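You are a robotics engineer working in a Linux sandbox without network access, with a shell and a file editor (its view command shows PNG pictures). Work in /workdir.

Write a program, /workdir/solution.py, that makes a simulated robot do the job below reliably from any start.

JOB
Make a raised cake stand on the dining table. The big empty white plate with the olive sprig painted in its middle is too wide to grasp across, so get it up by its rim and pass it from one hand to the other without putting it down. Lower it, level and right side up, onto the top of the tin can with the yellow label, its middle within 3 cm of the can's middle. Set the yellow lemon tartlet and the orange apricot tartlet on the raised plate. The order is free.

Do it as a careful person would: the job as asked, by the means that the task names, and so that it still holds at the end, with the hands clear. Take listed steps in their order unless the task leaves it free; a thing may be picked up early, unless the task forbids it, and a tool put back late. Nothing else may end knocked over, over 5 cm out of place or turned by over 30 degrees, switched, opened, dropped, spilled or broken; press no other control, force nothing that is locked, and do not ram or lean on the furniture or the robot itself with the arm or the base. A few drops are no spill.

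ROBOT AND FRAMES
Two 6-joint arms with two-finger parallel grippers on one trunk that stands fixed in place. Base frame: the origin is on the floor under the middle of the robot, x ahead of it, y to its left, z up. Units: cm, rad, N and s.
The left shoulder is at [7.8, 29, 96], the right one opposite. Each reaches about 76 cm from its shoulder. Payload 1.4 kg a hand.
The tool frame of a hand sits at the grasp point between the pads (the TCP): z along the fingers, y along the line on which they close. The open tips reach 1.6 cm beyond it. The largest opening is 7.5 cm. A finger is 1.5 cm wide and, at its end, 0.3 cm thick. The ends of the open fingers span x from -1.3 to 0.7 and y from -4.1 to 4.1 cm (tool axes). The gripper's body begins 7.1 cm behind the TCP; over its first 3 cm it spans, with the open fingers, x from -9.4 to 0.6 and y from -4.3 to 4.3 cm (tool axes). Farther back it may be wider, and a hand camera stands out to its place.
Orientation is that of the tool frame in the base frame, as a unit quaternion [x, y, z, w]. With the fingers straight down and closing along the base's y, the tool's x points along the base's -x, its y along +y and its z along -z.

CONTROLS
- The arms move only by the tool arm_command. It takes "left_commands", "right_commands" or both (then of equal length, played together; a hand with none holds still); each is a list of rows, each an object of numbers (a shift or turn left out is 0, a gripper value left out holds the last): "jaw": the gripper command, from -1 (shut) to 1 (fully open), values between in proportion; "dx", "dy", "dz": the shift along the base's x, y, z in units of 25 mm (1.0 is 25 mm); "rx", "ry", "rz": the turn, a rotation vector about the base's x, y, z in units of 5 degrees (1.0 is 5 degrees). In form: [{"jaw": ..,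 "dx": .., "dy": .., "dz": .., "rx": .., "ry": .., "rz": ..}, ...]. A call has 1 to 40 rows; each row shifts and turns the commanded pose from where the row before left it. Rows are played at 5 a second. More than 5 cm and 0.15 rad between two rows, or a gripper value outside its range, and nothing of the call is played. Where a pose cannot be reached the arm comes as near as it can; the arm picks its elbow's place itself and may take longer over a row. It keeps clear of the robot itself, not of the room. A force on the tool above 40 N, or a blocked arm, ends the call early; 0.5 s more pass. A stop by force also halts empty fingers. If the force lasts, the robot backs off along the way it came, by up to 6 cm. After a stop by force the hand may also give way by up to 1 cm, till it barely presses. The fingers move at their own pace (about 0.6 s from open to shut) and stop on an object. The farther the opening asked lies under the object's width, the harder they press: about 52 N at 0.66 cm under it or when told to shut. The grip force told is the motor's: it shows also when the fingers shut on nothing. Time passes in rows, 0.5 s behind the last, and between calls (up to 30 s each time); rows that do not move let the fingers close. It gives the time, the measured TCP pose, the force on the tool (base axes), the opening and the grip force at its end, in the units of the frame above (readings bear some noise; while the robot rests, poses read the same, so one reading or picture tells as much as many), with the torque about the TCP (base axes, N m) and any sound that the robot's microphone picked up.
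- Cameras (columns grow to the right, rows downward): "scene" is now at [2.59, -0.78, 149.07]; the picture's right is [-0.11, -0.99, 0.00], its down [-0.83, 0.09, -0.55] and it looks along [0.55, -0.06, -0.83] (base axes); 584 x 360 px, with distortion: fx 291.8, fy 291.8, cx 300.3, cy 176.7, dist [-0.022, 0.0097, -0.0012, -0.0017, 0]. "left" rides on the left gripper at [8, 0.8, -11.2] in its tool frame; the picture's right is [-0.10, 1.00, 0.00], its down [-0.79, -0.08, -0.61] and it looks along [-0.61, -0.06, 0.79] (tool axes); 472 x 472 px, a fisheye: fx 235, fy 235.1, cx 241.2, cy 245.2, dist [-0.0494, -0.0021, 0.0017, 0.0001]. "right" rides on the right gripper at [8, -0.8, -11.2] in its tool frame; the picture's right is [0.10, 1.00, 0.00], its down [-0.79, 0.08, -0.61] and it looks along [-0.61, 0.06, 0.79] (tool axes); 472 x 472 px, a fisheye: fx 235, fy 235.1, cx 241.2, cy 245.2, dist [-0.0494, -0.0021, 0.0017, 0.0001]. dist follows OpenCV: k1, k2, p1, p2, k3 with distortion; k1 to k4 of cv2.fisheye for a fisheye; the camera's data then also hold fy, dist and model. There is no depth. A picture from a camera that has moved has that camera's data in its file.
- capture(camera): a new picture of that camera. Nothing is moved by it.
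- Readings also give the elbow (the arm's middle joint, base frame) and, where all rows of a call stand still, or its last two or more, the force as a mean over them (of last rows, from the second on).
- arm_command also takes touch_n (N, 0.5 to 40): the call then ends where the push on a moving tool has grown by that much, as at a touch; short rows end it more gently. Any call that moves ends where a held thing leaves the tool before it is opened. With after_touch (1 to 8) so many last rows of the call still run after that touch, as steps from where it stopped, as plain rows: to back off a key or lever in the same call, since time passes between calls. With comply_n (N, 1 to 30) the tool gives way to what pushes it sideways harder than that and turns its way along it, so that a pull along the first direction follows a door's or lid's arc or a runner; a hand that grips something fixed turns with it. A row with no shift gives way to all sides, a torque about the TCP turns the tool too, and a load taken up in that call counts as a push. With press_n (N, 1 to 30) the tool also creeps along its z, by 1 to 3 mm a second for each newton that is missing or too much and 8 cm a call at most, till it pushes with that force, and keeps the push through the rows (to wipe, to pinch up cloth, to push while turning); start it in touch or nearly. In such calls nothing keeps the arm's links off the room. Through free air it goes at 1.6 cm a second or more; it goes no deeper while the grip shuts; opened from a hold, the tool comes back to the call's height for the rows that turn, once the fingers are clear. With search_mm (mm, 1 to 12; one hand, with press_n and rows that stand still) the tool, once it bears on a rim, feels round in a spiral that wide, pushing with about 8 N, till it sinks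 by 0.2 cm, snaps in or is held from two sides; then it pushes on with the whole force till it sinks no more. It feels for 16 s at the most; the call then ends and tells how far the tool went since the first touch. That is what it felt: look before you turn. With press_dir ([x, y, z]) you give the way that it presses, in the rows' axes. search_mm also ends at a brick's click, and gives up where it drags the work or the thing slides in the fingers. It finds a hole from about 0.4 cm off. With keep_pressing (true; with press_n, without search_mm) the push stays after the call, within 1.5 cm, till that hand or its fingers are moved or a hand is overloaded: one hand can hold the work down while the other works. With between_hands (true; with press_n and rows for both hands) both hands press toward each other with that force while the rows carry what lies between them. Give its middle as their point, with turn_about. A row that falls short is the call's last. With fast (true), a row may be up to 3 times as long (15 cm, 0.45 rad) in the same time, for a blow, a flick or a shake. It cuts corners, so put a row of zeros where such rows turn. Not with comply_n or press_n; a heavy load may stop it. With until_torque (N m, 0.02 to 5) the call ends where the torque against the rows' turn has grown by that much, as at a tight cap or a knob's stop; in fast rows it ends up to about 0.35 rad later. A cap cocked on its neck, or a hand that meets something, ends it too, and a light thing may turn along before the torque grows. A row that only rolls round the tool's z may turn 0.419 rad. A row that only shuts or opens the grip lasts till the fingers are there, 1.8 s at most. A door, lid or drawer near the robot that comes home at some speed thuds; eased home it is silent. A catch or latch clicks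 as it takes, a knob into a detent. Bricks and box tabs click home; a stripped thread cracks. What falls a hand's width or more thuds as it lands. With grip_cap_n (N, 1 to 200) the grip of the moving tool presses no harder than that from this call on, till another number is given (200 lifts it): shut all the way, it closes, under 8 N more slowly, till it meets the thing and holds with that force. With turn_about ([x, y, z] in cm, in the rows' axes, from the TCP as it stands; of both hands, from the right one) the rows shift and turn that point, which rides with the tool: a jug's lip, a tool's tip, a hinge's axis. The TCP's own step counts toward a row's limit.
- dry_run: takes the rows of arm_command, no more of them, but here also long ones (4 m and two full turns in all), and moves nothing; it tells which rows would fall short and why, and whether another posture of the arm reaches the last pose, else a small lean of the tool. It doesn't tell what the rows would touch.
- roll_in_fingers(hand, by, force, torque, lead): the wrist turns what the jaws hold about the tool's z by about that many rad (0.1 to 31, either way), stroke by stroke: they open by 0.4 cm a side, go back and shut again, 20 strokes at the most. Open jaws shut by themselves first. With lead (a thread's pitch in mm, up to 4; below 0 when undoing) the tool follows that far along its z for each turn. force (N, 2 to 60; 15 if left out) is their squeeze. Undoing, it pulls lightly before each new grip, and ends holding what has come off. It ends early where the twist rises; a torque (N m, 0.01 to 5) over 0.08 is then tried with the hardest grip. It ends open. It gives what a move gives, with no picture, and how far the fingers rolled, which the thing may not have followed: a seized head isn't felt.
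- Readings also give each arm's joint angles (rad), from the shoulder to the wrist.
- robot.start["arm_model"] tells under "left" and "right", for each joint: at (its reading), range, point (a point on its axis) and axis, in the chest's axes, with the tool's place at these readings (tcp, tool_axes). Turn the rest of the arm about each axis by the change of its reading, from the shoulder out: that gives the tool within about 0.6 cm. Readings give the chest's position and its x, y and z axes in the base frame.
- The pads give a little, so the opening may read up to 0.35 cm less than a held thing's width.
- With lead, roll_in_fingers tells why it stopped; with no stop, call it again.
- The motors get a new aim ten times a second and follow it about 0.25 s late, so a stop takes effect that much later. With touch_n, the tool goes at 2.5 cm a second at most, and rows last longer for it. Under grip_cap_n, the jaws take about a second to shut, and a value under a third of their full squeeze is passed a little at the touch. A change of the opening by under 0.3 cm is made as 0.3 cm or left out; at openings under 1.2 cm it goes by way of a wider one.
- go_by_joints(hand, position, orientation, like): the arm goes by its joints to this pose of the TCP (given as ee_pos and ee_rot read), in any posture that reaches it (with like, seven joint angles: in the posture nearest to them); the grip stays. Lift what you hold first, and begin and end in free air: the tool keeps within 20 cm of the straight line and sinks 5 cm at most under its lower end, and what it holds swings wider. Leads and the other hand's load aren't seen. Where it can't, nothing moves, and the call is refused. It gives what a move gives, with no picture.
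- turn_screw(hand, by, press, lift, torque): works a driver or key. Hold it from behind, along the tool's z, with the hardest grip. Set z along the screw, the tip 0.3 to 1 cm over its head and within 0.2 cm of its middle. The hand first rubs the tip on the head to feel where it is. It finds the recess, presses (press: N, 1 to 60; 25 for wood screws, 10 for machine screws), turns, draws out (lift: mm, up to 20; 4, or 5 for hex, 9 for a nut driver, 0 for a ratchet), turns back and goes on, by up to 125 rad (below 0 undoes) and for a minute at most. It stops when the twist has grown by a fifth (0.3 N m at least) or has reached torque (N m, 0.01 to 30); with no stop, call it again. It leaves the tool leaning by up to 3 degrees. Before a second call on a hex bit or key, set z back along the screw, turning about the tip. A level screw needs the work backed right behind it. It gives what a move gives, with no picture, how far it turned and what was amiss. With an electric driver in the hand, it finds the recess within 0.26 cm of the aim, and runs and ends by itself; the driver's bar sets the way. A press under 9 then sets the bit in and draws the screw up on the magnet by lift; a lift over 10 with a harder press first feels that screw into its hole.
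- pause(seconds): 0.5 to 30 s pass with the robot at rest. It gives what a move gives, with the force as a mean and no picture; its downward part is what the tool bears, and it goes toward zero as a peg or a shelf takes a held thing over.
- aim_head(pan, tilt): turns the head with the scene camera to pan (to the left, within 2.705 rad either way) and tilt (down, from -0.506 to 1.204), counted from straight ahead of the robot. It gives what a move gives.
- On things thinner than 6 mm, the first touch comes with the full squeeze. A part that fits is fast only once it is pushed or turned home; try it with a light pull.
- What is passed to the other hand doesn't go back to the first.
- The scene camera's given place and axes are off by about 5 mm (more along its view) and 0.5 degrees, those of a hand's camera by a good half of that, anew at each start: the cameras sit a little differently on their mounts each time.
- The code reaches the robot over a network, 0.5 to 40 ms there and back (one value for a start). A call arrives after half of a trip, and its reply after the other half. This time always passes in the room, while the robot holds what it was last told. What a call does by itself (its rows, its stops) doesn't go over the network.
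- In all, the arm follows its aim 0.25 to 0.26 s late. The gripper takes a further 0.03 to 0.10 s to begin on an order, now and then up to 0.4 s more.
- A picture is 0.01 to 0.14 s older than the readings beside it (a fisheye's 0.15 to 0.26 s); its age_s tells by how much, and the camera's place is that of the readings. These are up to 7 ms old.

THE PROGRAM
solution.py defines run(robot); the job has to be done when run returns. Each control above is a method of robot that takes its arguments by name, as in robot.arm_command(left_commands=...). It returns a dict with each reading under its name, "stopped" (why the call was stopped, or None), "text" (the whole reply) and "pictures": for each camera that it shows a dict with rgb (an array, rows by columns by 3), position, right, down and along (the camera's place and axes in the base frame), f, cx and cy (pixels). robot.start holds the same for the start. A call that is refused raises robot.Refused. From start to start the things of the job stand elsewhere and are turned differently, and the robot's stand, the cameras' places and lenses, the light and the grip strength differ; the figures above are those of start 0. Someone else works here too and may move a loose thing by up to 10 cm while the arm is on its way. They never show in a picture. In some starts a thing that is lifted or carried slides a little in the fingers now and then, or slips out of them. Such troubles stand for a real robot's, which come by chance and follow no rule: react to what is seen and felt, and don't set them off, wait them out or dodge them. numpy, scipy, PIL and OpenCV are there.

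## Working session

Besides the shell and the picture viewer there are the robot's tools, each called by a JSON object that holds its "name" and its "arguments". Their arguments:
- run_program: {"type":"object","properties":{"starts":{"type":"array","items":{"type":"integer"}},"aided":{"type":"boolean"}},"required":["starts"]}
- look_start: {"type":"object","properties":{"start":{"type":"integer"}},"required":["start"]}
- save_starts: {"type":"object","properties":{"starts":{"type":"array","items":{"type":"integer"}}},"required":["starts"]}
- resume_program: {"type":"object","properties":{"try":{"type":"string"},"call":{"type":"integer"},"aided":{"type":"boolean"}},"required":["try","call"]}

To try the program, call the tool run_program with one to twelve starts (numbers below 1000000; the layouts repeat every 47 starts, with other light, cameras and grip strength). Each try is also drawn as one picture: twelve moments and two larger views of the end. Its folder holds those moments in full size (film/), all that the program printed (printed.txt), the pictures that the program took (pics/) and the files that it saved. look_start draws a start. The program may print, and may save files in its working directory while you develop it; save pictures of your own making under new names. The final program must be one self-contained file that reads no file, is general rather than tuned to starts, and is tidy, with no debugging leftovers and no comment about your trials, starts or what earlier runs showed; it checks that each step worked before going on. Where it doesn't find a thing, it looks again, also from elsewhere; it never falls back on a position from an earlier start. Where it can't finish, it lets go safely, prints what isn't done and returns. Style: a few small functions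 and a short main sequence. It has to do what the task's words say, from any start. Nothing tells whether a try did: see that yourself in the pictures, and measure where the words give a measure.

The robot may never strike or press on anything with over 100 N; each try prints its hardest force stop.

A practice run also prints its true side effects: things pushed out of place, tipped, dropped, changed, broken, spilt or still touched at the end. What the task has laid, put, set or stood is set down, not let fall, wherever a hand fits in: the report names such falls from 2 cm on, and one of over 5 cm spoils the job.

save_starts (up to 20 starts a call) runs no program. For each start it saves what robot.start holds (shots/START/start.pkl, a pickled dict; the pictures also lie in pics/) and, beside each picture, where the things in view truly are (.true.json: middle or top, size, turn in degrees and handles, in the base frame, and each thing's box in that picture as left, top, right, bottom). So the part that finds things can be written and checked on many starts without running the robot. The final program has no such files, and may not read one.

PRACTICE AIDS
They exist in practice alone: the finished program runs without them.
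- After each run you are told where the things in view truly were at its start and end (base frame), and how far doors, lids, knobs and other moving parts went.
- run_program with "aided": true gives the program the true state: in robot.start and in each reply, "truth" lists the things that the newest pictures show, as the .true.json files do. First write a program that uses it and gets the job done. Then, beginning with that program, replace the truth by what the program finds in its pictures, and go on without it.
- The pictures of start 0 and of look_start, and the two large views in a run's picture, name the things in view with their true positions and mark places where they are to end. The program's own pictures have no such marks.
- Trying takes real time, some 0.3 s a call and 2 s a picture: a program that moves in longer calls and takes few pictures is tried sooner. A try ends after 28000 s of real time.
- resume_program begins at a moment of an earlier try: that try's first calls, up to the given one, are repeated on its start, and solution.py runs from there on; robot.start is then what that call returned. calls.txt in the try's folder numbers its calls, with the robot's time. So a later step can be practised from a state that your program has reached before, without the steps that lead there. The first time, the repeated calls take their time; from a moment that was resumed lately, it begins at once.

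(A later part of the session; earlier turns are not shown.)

```bash
cd /workdir && cat build.sh && wc -l src/*.py && cat src/a_base.py src/b_vision.py
```

```text
#!/bin/sh
cd /workdir; cat src/a_base.py src/b_vision.py src/c_arm.py src/d_task.py > solution.py
[ "$1" = final ] || cat dev/hook.py >> solution.py
python3 -c "import ast;ast.parse(open('/workdir/solution.py').read())"
   59 src/a_base.py
  180 src/b_vision.py
  158 src/c_arm.py
  454 src/d_task.py
  851 total
"""Builds a cake stand: plate up by its rim, from hand to hand, onto the can, two tartlets on it.

Units are cm, rad and N, in the robot's base frame.
"""
from collections import namedtuple
from itertools import product

import cv2
import numpy as np
from scipy.ndimage import maximum_filter
from scipy.optimize import least_squares
from scipy.spatial.transform import Rotation

deg = np.radians
UP = np.array([0.0, 0.0, 1.0])
DINING_HEIGHT = 76.0            # first guess of the table's top; the plate's outline gives the real one

# All things are round: rings of (radius, height), counted from the middle of their foot.
SHAPES = {
    "plate": np.array([(7.0, 0.0), (12.42, 1.45), (12.42, 1.8)]),
    "can": np.array([(4.25, 0.0), (4.25, 11.5)]),
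    "lemon": np.array([(1.7, 0.0), (2.28, 1.6), (1.75, 2.55), (0.55, 3.2)]),
    "apricot": np.array([(1.65, 0.0), (2.22, 3.05), (1.7, 4.0), (0.55, 4.6)]),
}
PLATE_WEIGHT, PLATE_FLOOR = 4.5, 0.8
TARTLETS = ("lemon", "apricot")

Seen = namedtuple("Seen", "foot axis quality")


class Trouble(Exception):
    """A step did not work out."""


def unit(v):
    return v / np.linalg.norm(v, axis=-1, keepdims=True)


def bearing(angle):
    return np.array([np.cos(angle), np.sin(angle), 0.0])


def apart(a, b):
    """Horizontal distance."""
    return float(np.hypot(a[0] - b[0], a[1] - b[1]))


def turn(vector):
    return Rotation.from_rotvec(vector).as_matrix()


def tipping(axis):
    """The shortest turn that takes the vertical to this axis."""
    return turn(np.cross(UP, axis) / np.sinc(tilt(axis) / np.pi))


def tilt(axis):
    return float(np.arccos(np.clip(axis[2], -1, 1)))


# ---------------------------------------------------------------- seeing

class View:
    """A picture with its camera, and the colour measures that tell the things from the wood."""

    def __init__(self, picture):
        self.rgb = picture["rgb"].astype(np.float32)
        self.place = np.array(picture["position"], float)
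        self.axes = Rotation.from_matrix(np.column_stack([picture[k] for k in ("right", "down", "along")])).as_matrix()
        self.focal = np.array([picture["f"], picture.get("fy", picture["f"])])
        self.centre = np.array([picture["cx"], picture["cy"]])
        self.dist = picture.get("dist", np.zeros(5))
        self.fisheye = picture.get("model") == "fisheye"
        smooth = cv2.GaussianBlur(self.rgb, (0, 0), 0.7)
        r, g, b = np.moveaxis(np.log(smooth + 12), 2, 0)
        self.yellow, self.red, self.light = 2 * g - r - b, r - g, smooth.max(axis=2)

    def project(self, points):
        x, y, z = np.moveaxis((points - self.place) @ self.axes, -1, 0)
        if self.fisheye:
            off = np.hypot(x, y) + 1e-9
            angle = np.arctan2(off, z)
            gain = angle * np.polyval([*self.dist[::-1], 1], angle ** 2) / off
            u, v = x * gain, y * gain
        else:
            k1, k2, p1, p2, k3 = self.dist
            x, y = x / np.maximum(z, 1), y / np.maximum(z, 1)
            r2 = x * x + y * y
            gain = np.polyval([k3, k2, k1, 1], r2)
            u = x * gain + 2 * p1 * x * y + p2 * (r2 + 2 * x * x)
            v = y * gain + 2 * p2 * x * y + p1 * (r2 + 2 * y * y)
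        return np.stack([u, v], -1) * self.focal + self.centre

    def at(self, image, points):
        """The image's values where these points of the room show."""
        return sample(image, self.project(points))

    def likeness(self, name, near):
        """An image that is about 1 on this kind of thing and 0 or less on what lies around it."""
        if name == "plate":
            white = np.median(self.at(self.rgb, ring_points([(4, 0.4), (7, 0.4), (9, 0.9)]) + near), axis=0)
            return 1 - np.linalg.norm(self.rgb - white, axis=2) / 70
        around = ring_points([(r, 0) for r in ((9, 12, 15) if name == "can" else (4.5, 5.5, 7))]) + near
        lit = self.at(self.light, around) > 0.6 * np.percentile(self.at(self.light, around), 75)
        if name == "can":
            wood = np.percentile(self.at(self.red, around)[lit], 60) if lit.any() else 0.4
            return (wood - self.red) / 0.2
        ground = np.median(self.at(self.yellow, around)[lit]) if lit.any() else 0.0
        return (self.yellow - ground) / 0.3


def sample(image, pixels):
    flat = pixels.reshape(-1, 2).astype(np.float32)
    rows = np.resize(flat, (len(flat) // 1000 + 1, 1000, 2))
    values = cv2.remap(image, rows, None, cv2.INTER_LINEAR, borderMode=cv2.BORDER_CONSTANT)
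    return values.reshape(-1, *image.shape[2:])[:len(flat)].reshape(pixels.shape[:-1] + image.shape[2:])


def ring_points(rings, count=72):
    angle = np.linspace(0, 2 * np.pi, count, endpoint=False)
    return np.vstack([np.column_stack([r * np.cos(angle), r * np.sin(angle), np.full(count, z)]) for r, z in rings])


def outline(view, name, foot, axis, count=120):
    """Evenly spaced points of a thing, in its own frame, that lie on its outline in this view."""
    body = ring_points(SHAPES[name])
    pixels = view.project(body @ tipping(axis).T + foot)
    loop = cv2.convexHull(pixels.astype(np.float32), returnPoints=False)[:, 0]
    loop = np.append(loop, loop[0])
    run = np.append(0, np.cumsum(np.linalg.norm(np.diff(pixels[loop], axis=0), axis=1)))
    steps = np.linspace(0, run[-1], count, endpoint=False)
    return np.column_stack([np.interp(steps, run, c) for c in body[loop].T])


def edges_along(view, image, pixels, outward, reach):
    """For each outline pixel: how far outward the image drops, and whether it clearly does."""
    steps = np.arange(-reach - 2, reach + 2.1, 0.5)
    spots = pixels[:, None] + steps[:, None] * outward[:, None]
    profile = sample(image, spots)
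    capped = np.clip(profile, 0, 1)
    drop = capped[:, 1:-7] - capped[:, 7:-1] + 0.1 * np.tanh(profile[:, 2:-6] - profile[:, 6:-2])
    best = drop.argmax(axis=1)
    rows, window = np.arange(len(pixels))[:, None], best[:, None] + np.arange(8)
    slope = np.maximum(-np.diff(profile, axis=1), 0)[rows, window] ** 2 + 1e-9
    unhidden = sample(view.light, spots)[rows, window].min(axis=1) > 0.3 * np.median(view.light)
    return (slope * (steps[window] + 0.25)).sum(axis=1) / slope.sum(axis=1), (drop.max(axis=1) > 0.3) & unhidden


def fit(view, name, foot, axis=UP, reach=8, standing=False):
    """Fits a thing's outline to the picture. Only the plate may tilt; a standing thing keeps its height."""
    start = np.append(foot, axis[:2] / axis[2])
    free = np.array([1, 1, not standing, name == "plate", name == "plate"], float)
    pose = lambda d: ((start + d * free)[:3], unit(np.append((start + d * free)[3:], 1)))
    change = np.zeros(5)
    for width in (reach, 0.6 * reach, 4, 3, 2):
        body = outline(view, name, *pose(change))
        shown = lambda d: view.project(body @ tipping(pose(d)[1]).T + pose(d)[0])
        pixels = shown(change)
        outward = unit((np.roll(pixels, -1, 0) - np.roll(pixels, 1, 0))[:, ::-1] * [1, -1])
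        offset, clear = edges_along(view, view.likeness(name, pose(change)[0]), pixels, outward, width)
        misses = lambda d: (((shown(d) - pixels) * outward).sum(axis=1) - offset)[clear]
        for scale in (max(width / 4, 0.7), 0.7):
            change = least_squares(lambda d: np.append(misses(d), d * [0.1, 0.1, 0.1, 1, 1]), change,
                                   loss="cauchy", f_scale=scale, x_scale=[1, 1, 1, 0.05, 0.05]).x
    return Seen(*pose(change), np.sum(np.abs(misses(change)) < (1.5 if view.fisheye else 0.9)) / len(body))


def spots_like(view, name, image, centre, span, count=4):
    """The places on a level square round centre where the thing's outline holds most of the image."""
    shape, step = SHAPES[name], 1.5 if name == "plate" else 0.8
    ticks = np.arange(-span, span + 0.1, step)
    feet = centre + np.stack(np.meshgrid(ticks, ticks, [0.0], indexing="ij"), -1)[:, :, 0]
    middle = shape[-1, 1] / 2 * UP
    sight = unit(feet + middle - view.place)[:, :, None]
    across = unit(np.cross(sight, UP))
    angle = np.linspace(0, 2 * np.pi, 12, endpoint=False)[:, None] + 0.1
    ways = np.cos(angle) * across + np.sin(angle) * np.cross(sight, across)
    flat = ways * [1, 1, 0]
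    ring = shape[np.argmax(np.linalg.norm(flat, axis=-1)[..., None] * shape[:, 0] + ways[..., 2:] * shape[:, 1], -1)]
    border = ring[..., :1] * unit(flat) + ring[..., 1:] * UP - middle
    value = lambda offsets: view.at(image, feet[:, :, None] + middle + offsets)
    inside = (value(0.35 * border) + value(0.75 * border)).mean(axis=-1) / 2
    outside = np.sort(value(border + 1.3 * ways), axis=-1)
    score = inside - outside[..., 3 if name in TARTLETS else 0:].mean(axis=-1)
    peaks = score == maximum_filter(score, size=int(2 * shape[:, 0].max() / step) | 1)
    order = np.argsort(-score[peaks])[:count]
    return list(zip(feet[peaks][order], score[peaks][order]))


def paleness(view):
    """About 1 on what is much less red than the wood, 0 on the wood."""
    lit = view.light > 0.8 * np.median(view.light)
    return np.clip((np.percentile(view.red[lit], 60) - view.red) / 0.25, 0, 1) * lit


def find_plate(view, centre, span):
    """The plate with the olive sprig, with its foot near the height of centre."""
    for foot, _ in spots_like(view, "plate", paleness(view), centre, span):
        seen = fit(view, "plate", foot, reach=20 if view.fisheye else 8)
        blue = view.at(view.rgb, ring_points([(r, 0.4) for r in np.arange(0.5, 4, 0.3)]) + seen.foot)[:, 2]
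        if seen.quality > 0.4 and abs(seen.foot[2] - centre[2]) < 6 and blue.min() < 0.9 * blue.max():
            return seen
    return None


def find_can(view, centre, span):
    """The can: a pale upright cylinder with yellow on it."""
    for foot, score in spots_like(view, "can", paleness(view), centre, span, count=6):
        seen = fit(view, "can", foot, reach=16 if view.fisheye else 5, standing=not view.fisheye)
        label = view.at(view.yellow, ring_points([(3.8, z) for z in (2, 4, 6)]) + seen.foot)
        if score > 0.25 and seen.quality > 0.3 and np.percentile(label, 97) > np.median(view.yellow) + 0.4:
            return seen
    return None


def covered(view, name, seen, point):
    """Whether a point shows within a thing's outline."""
    border = view.project(outline(view, name, seen.foot, seen.axis) @ tipping(seen.axis).T + seen.foot)
    return cv2.pointPolygonTest(border.astype(np.float32), tuple(view.project(point)), True) > -1


def find_tartlet(view, name, centre, span, **others):
    """A small yellow spot that is not on one of the other things. The lemon tartlet is by far the yellower."""
    scale = 1.45 if view.fisheye else 1.0
    least, most = (0.33 * scale, np.inf) if name == "lemon" else (0.135 * scale, 0.33 * scale)
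    for foot, score in spots_like(view, name, view.yellow, centre, span, count=8):
        if least < score < most and not any(covered(view, *other, foot + 2 * UP) for other in others.items() if other[1]):
            seen = fit(view, name, foot, reach=12) if view.fisheye else Seen(foot, UP, 1.0)
            if seen.quality > 0.35:
                return seen
    return None


def tartlets_on(view, plate):
    """The feet of the tartlets that stand on the plate, by name."""
    spots = spots_like(view, "apricot", view.yellow, plate.foot + PLATE_FLOOR * UP, 10, count=3)
    spots = [(foot, score) for foot, score in spots if score > 0.12 and apart(foot, plate.foot) < 10]
    names = TARTLETS[1:] if len(spots) == 1 and spots[0][1] < 0.32 else TARTLETS
    return {name: foot for name, (foot, _) in zip(names, spots)}
```

```bash
cd /workdir && cat src/c_arm.py
```

```text
# ---------------------------------------------------------------- moving

def grip_frame(heading, pitch, roll=0.0):
    """Tool axes with the fingers along heading, pitched down; at roll 0 the camera is underneath."""
    along = np.cos(pitch) * bearing(heading) - np.sin(pitch) * UP
    across = bearing(heading + np.pi / 2)
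    return np.column_stack([np.cross(across, along), across, along]) @ turn(roll * UP)


def turn_between(first, second):
    return Rotation.from_matrix(second @ first.T).as_rotvec()


def moved(pose, step):
    return pose[0] + step[:3], turn(step[3:]) @ pose[1]


def eased(count):
    return (1 - np.cos(np.pi * np.arange(1, count + 1) / count)) / 2


def rows_for(step, count):
    """A shift and turn as so many equal rows."""
    row = step / count / np.repeat([2.5, deg(5)], 3)
    return [dict(zip(("dx", "dy", "dz", "rx", "ry", "rz"), map(float, row)))] * count


class Arm:
    """One arm: its geometry, its moves and its camera. A pose is (position, matrix of the tool's axes)."""

    UPPER, FORE, BEND, WRIST, HAND, OFFSET = 26.4, 25.22, 0.24, 7.4, 16.62, 4.4
    STIFFNESS = np.array([9000, 9000, 9000, 850, 750, 750])     # N cm / rad
    CAMERA = np.array([8.9, 0, -12.4])                          # middle of its housing, in the tool's axes
    STAND = np.array([17, 44, 87])                              # upper front corner of the robot's stand

    def __init__(self, robot, name, readings):
        self.robot, self.name, self.readings = robot, name, readings
        self.side = 1 if name == "left" else -1
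        self.base = np.array(readings["chest position"]) + [6, 30 * self.side, 0]
        self.load = None

    @property
    def pose(self):
        return (np.array(self.readings[f"{self.name}_ee_pos"]),
                Rotation.from_quat(self.readings[f"{self.name}_ee_rot"]).as_matrix())

    @property
    def gap(self):
        return self.readings[f"{self.name}_finger_gap"]

    def joints(self, position, axes):
        """The joint angles of a pose, and by how much the arm could stretch farther."""
        x, z = axes[:, 0], axes[:, 2]
        wrist = position - self.HAND * z - self.OFFSET * x - self.base
        swivel = np.arctan2(wrist[1], wrist[0])
        out = bearing(swivel)
        dip = np.arctan2(z @ out, z[2]) % (2 * np.pi)
        far, high = wrist @ out - self.WRIST * np.sin(dip) - 2, wrist[2] - self.WRIST * np.cos(dip)
        span = np.hypot(far, high)
        elbow = np.arccos(np.clip((span ** 2 - self.UPPER ** 2 - self.FORE ** 2) / (2 * self.UPPER * self.FORE), -1, 1))
        shoulder = np.arctan2(far, high) - np.arctan2(self.FORE * np.sin(elbow), self.UPPER + self.FORE * np.cos(elbow))
        plain = np.cos(dip) * out - np.sin(dip) * UP
        angles = [swivel, shoulder, elbow, dip - shoulder - elbow - self.BEND,
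                  np.arcsin(z @ bearing(swivel + np.pi / 2)), np.arctan2(np.cross(plain, x) @ z, plain @ x)]
        return np.array(angles), self.UPPER + self.FORE - span

    def pose_at(self, angles):
        swivel, shoulder, elbow, nod, yaw, roll = angles
        link = lambda angle: np.sin(angle) * bearing(swivel) + np.cos(angle) * UP
        dip = shoulder + elbow + self.BEND + nod
        wrist = (self.base + 2 * bearing(swivel) + self.UPPER * link(shoulder)
                 + self.FORE * link(shoulder + elbow) + self.WRIST * link(dip))
        z = np.cos(yaw) * link(dip) + np.sin(yaw) * bearing(swivel + np.pi / 2)
        x = turn(roll * z) @ link(dip + np.pi / 2)
        return wrist + self.HAND * z + self.OFFSET * x, np.column_stack([x, np.cross(z, x), z])

    def ease(self, *poses):
        """The least distance, in rad, from the arm's limits over these poses; below 0 is out of reach."""
        margins = []
        for position, axes in poses:
            (_, shoulder, elbow, nod, yaw, roll), stretch = self.joints(position, axes)
            off_stand = np.linalg.norm(np.maximum(np.abs(position + axes @ self.CAMERA) - self.STAND, 0)) - 2.5
            margins += [2 - shoulder, 2.7 - elbow, 1.4 - abs(nod), 2 * (1.4 - abs(yaw)), 2 - abs(roll),
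                        stretch / 10, off_stand / 10]
        return min(margins)

    def sag(self, pose, middle):
        """The shift and turn by which the soft joints give under a plate whose middle (tool axes) is this."""
        angles = self.joints(*pose)[0]
        position, axes = self.pose_at(angles)
        nudged = [self.pose_at(angles + 1e-3 * joint) for joint in np.eye(6)]
        levers = np.array([(position - place + (axes - turned) @ middle)[2] for place, turned in nudged]) / 1e-3
        place, turned = self.pose_at(angles + PLATE_WEIGHT * levers / self.STIFFNESS)
        return np.append(place - position, turn_between(axes, turned))

    def command(self, rows, **options):
        for first in range(0, len(rows), 40):
            reply = self.robot.arm_command(**{f"{self.name}_commands": rows[first:first + 40]}, **options)
            self.readings.update(reply)
            if reply["stopped"]:
                raise Trouble(f"the {self.name} arm {reply['stopped']}")

    def follow(self, poses, gap=None, **options):
        rows, (position, axes) = [], self.pose
        jaw = {} if gap is None else {"jaw": gap / 3.75 - 1}
        for goal, goal_axes in poses:
            step = np.append(goal - position, turn_between(axes, goal_axes))
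            count = int(max(np.linalg.norm(step[:3]) / 4, np.linalg.norm(step[3:]) / 0.14)) + 1
            rows += [{**row, **jaw} for row in rows_for(step, count)]
            position, axes = goal, goal_axes
        self.command(rows + [{}], **options)

    def line(self, goal, goal_axes=None, speed=10, **options):
        """A straight move that starts and ends softly."""
        position, axes = self.pose
        twist = np.zeros(3) if goal_axes is None else turn_between(axes, goal_axes)
        count = int(5 * (np.linalg.norm(goal - position) + 25 * np.linalg.norm(twist)) / speed) + 2
        self.follow([(position + s * (goal - position), turn(s * twist) @ axes) for s in eased(count)], **options)

    def shift(self, offset, **options):
        self.line(self.pose[0] + offset, **options)

    def settle(self, goal, goal_axes, **options):
        """A straight move, and another one for what the soft joints left over."""
        self.line(goal, goal_axes, **options)
        if np.linalg.norm(goal - self.pose[0]) > 0.25:
            self.line(goal, goal_axes, **options)

    def swing(self, goal, goal_axes, **options):
        """A long move through free air, joint by joint; the arm swivels where it is drawn in the most."""
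        start, end = self.joints(*self.pose)[0], self.joints(goal, goal_axes)[0]
        outward = apart(goal, self.base) > apart(self.pose[0], self.base)
        via = np.append(end[0], start[1:]) if outward else np.append(start[0], end[1:])
        self.follow([self.pose_at(first + s * (last - first)) for first, last in ((start, via), (via, end))
                     for s in eased(int(np.abs(last - first).max() / 0.1) + 2)], **options)

    def park(self):
        """Out of the head camera's way."""
        place = self.base + [16, 19 * self.side, 6]
        if np.linalg.norm(place - self.pose[0]) > 3:
            self.swing(place, grip_frame(deg(30) * self.side, deg(80)))

    def shut(self, force=200):
        self.command([{"jaw": -1}] * (5 if force > 8 else 12), grip_cap_n=force)

    def open(self, gap):
        """Opens the fingers little by little."""
        self.load = None
        for _ in range(4):
            if self.gap < gap - 0.4:
                self.command([{"jaw": float(width) / 3.75 - 1} for width in np.linspace(self.gap, gap, 7)[1:]] + [{}])
        if self.gap < gap - 1.5:
            raise Trouble(f"the {self.name} hand does not open")

    def look(self):
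        return View(self.robot.capture(camera=self.name)["pictures"][self.name])
```

```bash
cd /workdir && cat src/d_task.py
```

```text
# ---------------------------------------------------------------- planning

LEVEL_PITCH = deg(12)           # fingers that hold the rim at this pitch hold the plate level
RIM_GRIP = (9.5, 1.0)           # where they hold it: distance from its middle, height over its foot
SCOOP = dict(pitch=deg(19), roll=deg(87))   # the lower finger lies almost flat, with only its tip on the table
WAIST = {"lemon": 1.55, "apricot": 2.6}     # the height at which a tartlet is held
SOFT_GRIP = 2.0                 # N; far too little to dent a tartlet
CAN_HEIGHT = SHAPES["can"][-1, 1]
CARRY_HEIGHT = CAN_HEIGHT + 5.5
STATION = (52, -6)              # both hands reach a plate that is held over this place
ASIDE = {"left": (48, 25), "right": (53, -28)}      # here a held plate is out of the way
MOST_TRIES = 5


def rim_pose(arm, plate, heading, distance=RIM_GRIP[0], height=RIM_GRIP[1], pitch=LEVEL_PITCH, roll=deg(90)):
    """The hand at the plate's rim, one finger over the other."""
    lean = tipping(plate.axis)
    return (plate.foot + lean @ (height * UP - distance * bearing(heading)),
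            lean @ grip_frame(heading, pitch, -arm.side * roll))


def tartlet_pose(name, foot, axes):
    """The hand round a tartlet, with the fingertips just clear of what it stands on."""
    return backed((foot + WAIST[name] * UP, axes), 0.55)


def backed(pose, distance):
    """A pose farther back along the fingers."""
    return pose[0] - distance * pose[1][:, 2], pose[1]


def over(pose, height):
    """A pose on the slanted way down to a tartlet."""
    return pose[0] + height * (UP - 0.3 * unit(pose[1][:, 2] * [1, 1, 0])), pose[1]


def level_at(foot):
    return Seen(foot, UP, 1.0)


def direction(start, goal):
    return np.arctan2(goal[1] - start[1], goal[0] - start[0])


def clearance(pose, gap, things):
    """The least room between the hand, taken as a set of balls, and the things (name: foot)."""
    balls = [(-4.4, 0, -12.5, 3.3), (-4.4, 0, -17, 4), (*Arm.CAMERA, 2), (4, 0, -12, 1.2)]
    for side in (1, -1):
        balls += [(-2, 2 * side, -8.5, 2.8), (-7, 2 * side, -8.5, 2.8)]
        balls += [(x, side * (gap / 2 + y), z, r) for x, y, z, r in (
            (-0.3, 0.3, 0.8, 0.9), (-0.5, 0.7, -2, 1.3), (-3.5, 0.7, -2.5, 1.3),
            (-1, 1.2, -5.5, 1.9), (-4.4, 1.2, -5.5, 1.9), (-7.6, 1.2, -6.5, 1.9))]
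    balls = np.array(balls)
    middles, room = pose[0] + balls[:, :3] @ pose[1].T, np.inf
    for name, foot in things.items():
        beside = np.linalg.norm((middles - foot)[:, :2], axis=1) - SHAPES[name][:, 0].max()
        above = middles[:, 2] - foot[2] - SHAPES[name][-1, 1]
        room = min(room, (np.hypot(np.maximum(beside, 0), np.maximum(above, 0)) - balls[:, 3]).min())
    return room


def in_the_way(plate, arm, pose):
    """Whether a plate that is held up comes near the arm when that reaches for this pose."""
    wrist = backed(pose, arm.HAND)[0]
    return min(apart(plate.foot, point) for point in (*np.linspace(arm.base, wrist), *np.linspace(wrist, pose[0]))) < 22


def holding_heading(arm, foot):
    """The heading at which the arm holds a level plate there, and can let go of it, most easily."""
    def merit(heading):
        grip = rim_pose(arm, level_at(foot), heading)
        return arm.ease(grip, backed(grip, 7))
    return max(direction(arm.base, foot) - arm.side * deg(np.arange(-10, 60, 2.5)), key=merit)


def scooping_heading(arm, plate, things):
    """The heading at which the arm gets under the rim most easily, clear of the things near it."""
    def merit(heading):
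        way = [rim_pose(arm, plate, heading, distance, 2.3, **SCOOP) for distance in (16, 9)]
        lifted = [rim_pose(arm, plate, heading, height=height) for height in (5, 12)]
        return arm.ease(*way, *lifted) + 0.1 * min(4, *(clearance(pose, 3, things) for pose in way))
    return max(direction(arm.base, plate.foot) + deg(np.arange(-20, 70, 2.5)), key=merit)


def tartlet_axes(arm, name, foot, things):
    """How the hand is turned so that it reaches a tartlet and keeps clear of the things near it."""
    straight = direction(arm.base, foot)

    def merit(angles):
        grip = tartlet_pose(name, foot, grip_frame(*angles))
        room = min(clearance(over(grip, height), 7.5, things) for height in (0, 5))
        return (min(room, 3) + 10 * min(arm.ease(grip, over(grip, 10)), 0.25)
                - 0.3 * abs(angles[0] - straight) - 2 * abs(angles[1] - deg(44)))
    pitches = deg(np.arange(38 if name == "lemon" else 32, 47, 2))     # flatter, the camera meets the table
    return grip_frame(*max(product(straight + deg(np.arange(-60, 61, 6)), pitches), key=merit))


def free_place(plate, axes, others):
    """A place on the plate's flat floor, counted from its foot, where the fingers clear the other tartlet."""
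    heading = direction(np.zeros(3), axes[:, 2])
    places = [4.4 * bearing(heading + deg(angle)) for angle in (110, -135, 135, -110, 80, -80, 180, 0)]

    def merit(place):
        room = clearance((plate.foot + place + 3.2 * UP, axes), 5.8, others)
        return min([room, 0.5] + [apart(plate.foot + place, foot) - 5 for foot in others.values()])
    return max(places, key=merit) + PLATE_FLOOR * UP


# ---------------------------------------------------------------- the job

class Job:
    """The steps. Each does nothing if it is not needed, and raises Trouble if it does not work out."""

    def __init__(self, robot):
        self.robot, self.readings = robot, dict(robot.start)
        self.left, self.right = Arm(robot, "left", self.readings), Arm(robot, "right", self.readings)
        self.table, self.pan = DINING_HEIGHT, None
        self.can = None             # foot of the can, as last seen
        self.rest = None            # where the plate lay
        self.plate_grip = None      # the plate in the axes of the hand that holds it
        self.picked_at = None       # the pose in which the held tartlet was taken
        self.passed = False
        self.tries = dict.fromkeys(TARTLETS, 0)

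    # -- looking

    def look(self, pan=0.0):
        if pan != self.pan:
            self.robot.aim_head(pan=pan, tilt=0.95)
            self.pan = pan
        return View(self.robot.capture(camera="scene")["pictures"]["scene"])

    def search(self, finder, what):
        """Looks ahead and, if that shows nothing, to both sides."""
        for pan in (0.0, -0.4, 0.4):
            view = self.look(pan)
            seen = finder(view)
            if seen:
                return seen, view
        raise Trouble(f"the {what} is not to be seen")

    def above(self, place, height=0.0):
        return np.array([place[0], place[1], self.table + height])

    def spot_can(self, view, plate=None):
        """Notes where the can stands, unless the held plate hides part of it."""
        can = find_can(view, self.above((60, 0)), 38)
        if not can or plate and any(covered(view, "plate", plate, can.foot + p) for p in ring_points(SHAPES["can"], 8)):
            return None
        self.can = can.foot
        return can

    def obstacles(self):
        return {} if self.can is None else {"can": self.can}

    def raised_plate(self, view):
        """The plate, if it lies on the can."""
        plate = self.can is not None and find_plate(view, self.can + CAN_HEIGHT * UP, 6)
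        on_can = plate and abs(plate.foot[2] - self.can[2] - CAN_HEIGHT) < 2.5 and tilt(plate.axis) < deg(5)
        return plate if on_can else None

    def held_plate(self, arm, view=None):
        """The plate as the head camera sees it in this hand."""
        position, axes = arm.pose
        foot = position + axes @ self.plate_grip.foot
        plate = fit(view or self.look(), "plate", foot, axes @ self.plate_grip.axis, reach=12)
        if arm.gap < 0.1 or plate.quality < 0.35 or np.linalg.norm(plate.foot - foot) > 5:
            raise Trouble(f"the plate is not to be seen in the {arm.name} hand")
        self.note_grip(arm, plate)
        return plate

    def note_grip(self, arm, plate):
        position, axes = arm.pose
        arm.load = "plate"
        self.plate_grip = Seen((plate.foot - position) @ axes, plate.axis @ axes, plate.quality)

    @staticmethod
    def plate_from(arm, near):
        """The plate as this hand's camera sees it, which makes up for the errors of the arm's readings."""
        view = arm.look()
        plate = max((fit(view, "plate", near.foot, near.axis, reach) for reach in (24, 10)), key=lambda seen: seen.quality)
        if plate.quality < 0.35 or apart(plate.foot, near.foot) > 4.5:
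            raise Trouble(f"the plate is not where the {arm.name} hand expects it")
        return plate

    # -- the plate

    def carry(self, arm, foot):
        """Brings the held plate, level, to this place."""
        heading, plate = holding_heading(arm, foot), self.held_plate(arm)
        for _ in range(3):
            if tilt(plate.axis) < deg(1.7) and np.linalg.norm(plate.foot - foot) < 0.9:
                break
            (position, axes), middle = arm.pose, self.plate_grip.foot
            spin = turn((heading - direction(position, plate.foot)) * UP) @ tipping(plate.axis).T
            goal = foot + spin @ (position - plate.foot), spin @ axes
            arm.line(*moved(goal, arm.sag(arm.pose, middle) - arm.sag(goal, middle)), speed=9)
            plate = self.held_plate(arm)
        if tilt(plate.axis) > deg(6) or np.linalg.norm(plate.foot - foot) > 2.5:
            raise Trouble(f"the {arm.name} hand does not get the plate to its place")
        return plate

    def pinch(self, arm, plate):
        arm.shut()
        if not 0.1 < arm.gap < 1:
            raise Trouble(f"the {arm.name} hand missed the rim")
        self.note_grip(arm, plate)

    def scoop(self, arm, seen):
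        """Puts the lower finger under the rim, lays it on the table and slides it in deep."""
        heading = scooping_heading(arm, seen, self.obstacles())
        at = lambda distance, height: rim_pose(arm, plate, heading, distance, height, **SCOOP)
        plate = seen
        arm.swing(*at(18, 12), gap=3.0)
        for distance, height in ((15.5, 5), (14.8, 2.8)):
            plate = self.plate_from(arm, plate)
            arm.settle(*at(distance, height))
        plate = self.plate_from(arm, plate)
        arm.line(*at(10.2, 2.8), speed=3)
        arm.shift((at(10.2, 1.3)[0] - arm.pose[0]) * UP, speed=3)
        for _ in range(3):
            plate = self.plate_from(arm, plate)
            if apart(plate.foot, arm.pose[0]) < 10.2:
                break
            arm.shift((at(9.0, 2)[0] - arm.pose[0]) * [1, 1, 0], speed=2.5)
        if apart(plate.foot, arm.pose[0]) > 11:
            raise Trouble("the finger does not get under the rim")
        self.pinch(arm, plate)

    def take_rim(self, arm, seen):
        """Takes the rim of a plate that is off the table."""
        heading, plate = holding_heading(arm, seen.foot), seen
        arm.swing(*rim_pose(arm, plate, heading, 18, 14), gap=5.5)
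        for distance, height in ((16, 10), (16, 7)):
            plate = self.plate_from(arm, plate)
            arm.settle(*rim_pose(arm, plate, heading, distance, height))
        grip = rim_pose(arm, self.plate_from(arm, plate), heading)
        arm.settle(*backed(grip, 6), speed=5)
        arm.settle(*grip, speed=4)
        self.pinch(arm, seen)

    def hoist(self, arm, foot):
        """Takes up the weight of the plate that is pinched there, and brings it up to carrying height."""
        position, axes = arm.pose
        heading = direction(np.zeros(3), axes[:, 2])
        lifted = position + 6 * UP - 1.5 * bearing(heading), turn((LEVEL_PITCH + np.arcsin(axes[2, 2])) * bearing(heading + np.pi / 2)) @ axes
        arm.line(*moved(lifted, -arm.sag(lifted, self.plate_grip.foot)), speed=6)
        self.note_grip(arm, level_at(arm.pose[0] + RIM_GRIP[0] * bearing(heading) - 2 * UP))
        self.carry(arm, self.above(foot, CARRY_HEIGHT))

    def lift_plate(self):
        if "plate" in (self.left.load, self.right.load):
            return
        raised = self.passed and self.raised_plate(self.look())
        if not raised:
            seen, view = self.search(lambda view: find_plate(view, self.above((55, -10)), 50), "plate")
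            self.table, self.rest, self.passed = seen.foot[2], seen.foot, False
            self.spot_can(view)
            self.scoop(self.right, seen)
            self.hoist(self.right, seen.foot)
        elif apart(raised.foot, self.can) > 2.2:
            self.take_rim(self.left, raised)
            self.hoist(self.left, raised.foot)

    def hand_over(self):
        giver, taker = self.right, self.left
        if giver.load != "plate":
            return
        if taker.load != "plate":
            self.take_rim(taker, self.carry(giver, self.above(STATION, CARRY_HEIGHT)))
        plate = self.held_plate(taker)
        sags = [arm.sag(arm.pose, (plate.foot - arm.pose[0]) @ arm.pose[1]) for arm in (taker, giver)]
        self.readings.update(self.robot.arm_command(left_commands=rows_for(-sags[0], 10),
                                                    right_commands=rows_for(sags[1], 10)))
        self.held_plate(taker)
        self.passed = True
        self.withdraw(giver)

    def can_is_below(self, arm, height):
        """Whether the hand's camera sees the can under the middle of the level plate, held at this height."""
        position, axes = arm.pose
        lean = axes @ grip_frame(0, LEVEL_PITCH, -arm.side * deg(90)).T
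        foot = position + lean @ [RIM_GRIP[0], 0, -height - RIM_GRIP[1]]
        can = fit(arm.look(), "can", foot, lean @ UP, reach=20)
        return can.quality > 0.4 and apart(can.foot, foot) < 2.2

    def lower_onto_can(self, arm, unmoved):
        """Lowers the plate onto the can's place. Unless the can is known to stay there, it watches it meanwhile."""
        top = self.above(self.can, CAN_HEIGHT)
        self.carry(arm, self.above(top, CARRY_HEIGHT))
        plate = self.carry(arm, top + 2.5 * UP)
        if unmoved or self.can_is_below(arm, plate.foot[2] - self.table):
            arm.shift(top - plate.foot, speed=2)
            if unmoved or self.can_is_below(arm, CAN_HEIGHT):
                return True
        self.carry(arm, self.above(top, CARRY_HEIGHT))
        return False

    def set_on_can(self):
        arm, unmoved = self.left, False
        if arm.load != "plate":
            return
        for _ in range(4):
            before = self.can
            if before is not None and self.lower_onto_can(arm, unmoved):
                arm.command(rows_for(arm.sag(arm.pose, self.plate_grip.foot), 12))
                return self.withdraw(arm)
            plate = self.carry(arm, self.above(ASIDE["left"], CARRY_HEIGHT))
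            self.search(lambda view: self.spot_can(view, plate), "can")
            unmoved = before is not None and apart(before, self.can) < 1.2
        raise Trouble("the can does not stay in one place")

    # -- the tartlets

    def tartlets_on_table(self):
        view = self.look()
        plate = self.held_plate(self.right, view)
        self.spot_can(view, plate)
        can = self.can is not None and level_at(self.can)
        found = {name: find_tartlet(view, name, self.above((58, 8)), 36, can=can, plate=plate) for name in TARTLETS}
        return {name: seen.foot for name, seen in found.items() if seen}

    def spot_tartlet(self, name):
        """Where a tartlet stands on the table, and what stands around it."""
        arm, found = self.left, self.tartlets_on_table()
        if name not in found or self.tries[name] == 3:
            self.carry(self.right, self.above(ASIDE["right"], CARRY_HEIGHT))
            found = self.tartlets_on_table()
        foot, things = found.pop(name, None), self.obstacles()
        if foot is not None and self.tries[name] != 3:
            return foot, {**found, **things}
        for x, y, heading in ((50, 24, -35), (42, 8, 0), (45, 30, 10)):
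            arm.swing(self.above((x, y), 23), grip_frame(deg(heading), deg(50)), gap=7.5)
            seen = find_tartlet(arm.look(), name, self.above((x, y)) + 10 * bearing(deg(heading)), 24)
            if seen:
                return self.above(seen.foot), {**found, **things}
        raise Trouble(f"the {name} tartlet is not to be seen")

    def pick_tartlet(self, name):
        arm = self.left
        self.tries[name] += 1
        foot, things = self.spot_tartlet(name)
        grip = tartlet_pose(name, foot, tartlet_axes(arm, name, foot, things))
        if in_the_way(self.held_plate(self.right), arm, grip):
            self.carry(self.right, self.above(ASIDE["right"], CARRY_HEIGHT))
        arm.swing(*over(grip, 18), gap=7.5)
        for height in (11, 5):
            arm.settle(*over(grip, height))
            seen = find_tartlet(arm.look(), name, foot, 6)
            if not seen or apart(seen.foot, foot) > 4.5:
                raise Trouble(f"the {name} tartlet is not where it was")
            foot, grip = seen.foot, tartlet_pose(name, seen.foot, grip[1])
        arm.settle(*grip, speed=5)
        arm.shut(SOFT_GRIP)
        if not 3 < arm.gap < 5.2:
            raise Trouble(f"the fingers missed the {name} tartlet")
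        arm.load, self.picked_at = name, grip
        arm.line(*over(grip, 17), speed=8)

    def place_tartlet(self):
        arm, station = self.left, self.above(STATION, CARRY_HEIGHT)
        heading, axes = direction(arm.base, station), self.picked_at[1]
        axes = turn((heading - direction(np.zeros(3), axes[:, 2])) * UP) @ axes
        arm.line(station + 10 * UP - 22 * bearing(heading - 0.4), axes, speed=14)
        plate = self.carry(self.right, station)
        place = free_place(plate, axes, tartlets_on(self.look(), plate))
        at = lambda height: over(tartlet_pose(arm.load, plate.foot + tipping(plate.axis) @ place, axes), height)
        arm.settle(*at(8))
        plate = self.plate_from(arm, plate)
        arm.settle(*at(2.5))
        arm.settle(*at(-0.1), speed=3)
        self.withdraw(arm)

    def serve(self, name):
        """Sets a tartlet on the plate that the right hand holds."""
        while self.right.load == "plate" and self.left.load != "plate":
            if not self.left.load:
                view = self.look()
                if name in tartlets_on(view, self.held_plate(self.right, view)) or self.tries[name] >= MOST_TRIES:
                    return
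                self.pick_tartlet(name)
            self.place_tartlet()

    # -- clearing up

    def withdraw(self, arm):
        """Opens the hand, takes it away from whatever it was at and parks it."""
        position, axes = arm.pose
        if apart(position, arm.base) > 28 or position[2] < arm.base[2]:
            if axes[2, 2] < -0.45:
                arm.open(5.8)
            else:
                arm.open(3 if position[2] < self.table + 6 else 5)
                arm.line(*backed(arm.pose, 8), speed=5)
            rise = max(self.table + CARRY_HEIGHT + 10 - arm.pose[0][2], 0)
            arm.line(*over(arm.pose, rise), speed=8)
        arm.load = None
        arm.park()

    def clear_hands(self):
        """Takes away each hand that holds nothing, or no longer does."""
        self.readings.update(self.robot.pause(seconds=1))
        for arm in (self.left, self.right):
            if not arm.load or arm.gap < (0.1 if arm.load == "plate" else 3):
                self.withdraw(arm)

    def put_back(self):
        """Sets whatever the hands still hold down on the table."""
        self.clear_hands()
        for arm in (self.left, self.right):
            if arm.load in TARTLETS:
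                arm.line(*over(self.picked_at, 17))
                arm.settle(*self.picked_at, speed=5)
            elif arm.load and not (arm is self.left and self.right.load):
                spot = self.rest + max(apart(self.rest, arm.base) - 80, 0) * bearing(direction(self.rest, arm.base))
                heading = holding_heading(arm, spot)
                arm.line(*rim_pose(arm, level_at(spot + CARRY_HEIGHT * UP), heading))
                arm.line(*rim_pose(arm, level_at(spot), heading, **SCOOP), speed=4)
            self.withdraw(arm)

    def shortcomings(self):
        """What is still wrong with the plate, and what with the tartlets."""
        view = self.look()
        plate = self.raised_plate(view)
        if not plate:
            return ["the plate is not on the can"], []
        return (["the plate is off the can's middle"] * (apart(plate.foot, self.can) > 2.2),
                [f"the {name} tartlet is not on the plate" for name in TARTLETS if name not in tartlets_on(view, plate)])


def run(robot):
    job, missing = Job(robot), []
    for _ in range(14):
        try:
            job.clear_hands()
            job.lift_plate()
            for name in TARTLETS:
                job.serve(name)
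            job.hand_over()
            job.set_on_can()
            faults, missing = job.shortcomings()
        except Trouble as trouble:
            faults = [str(trouble)]
        if not faults:
            break
        print("Trying again:", faults[0])
    else:
        try:
            job.put_back()
        except Trouble as trouble:
            faults.append(str(trouble))
    print("Not done: " + "; ".join(faults + missing) if faults + missing else "Done.")
```

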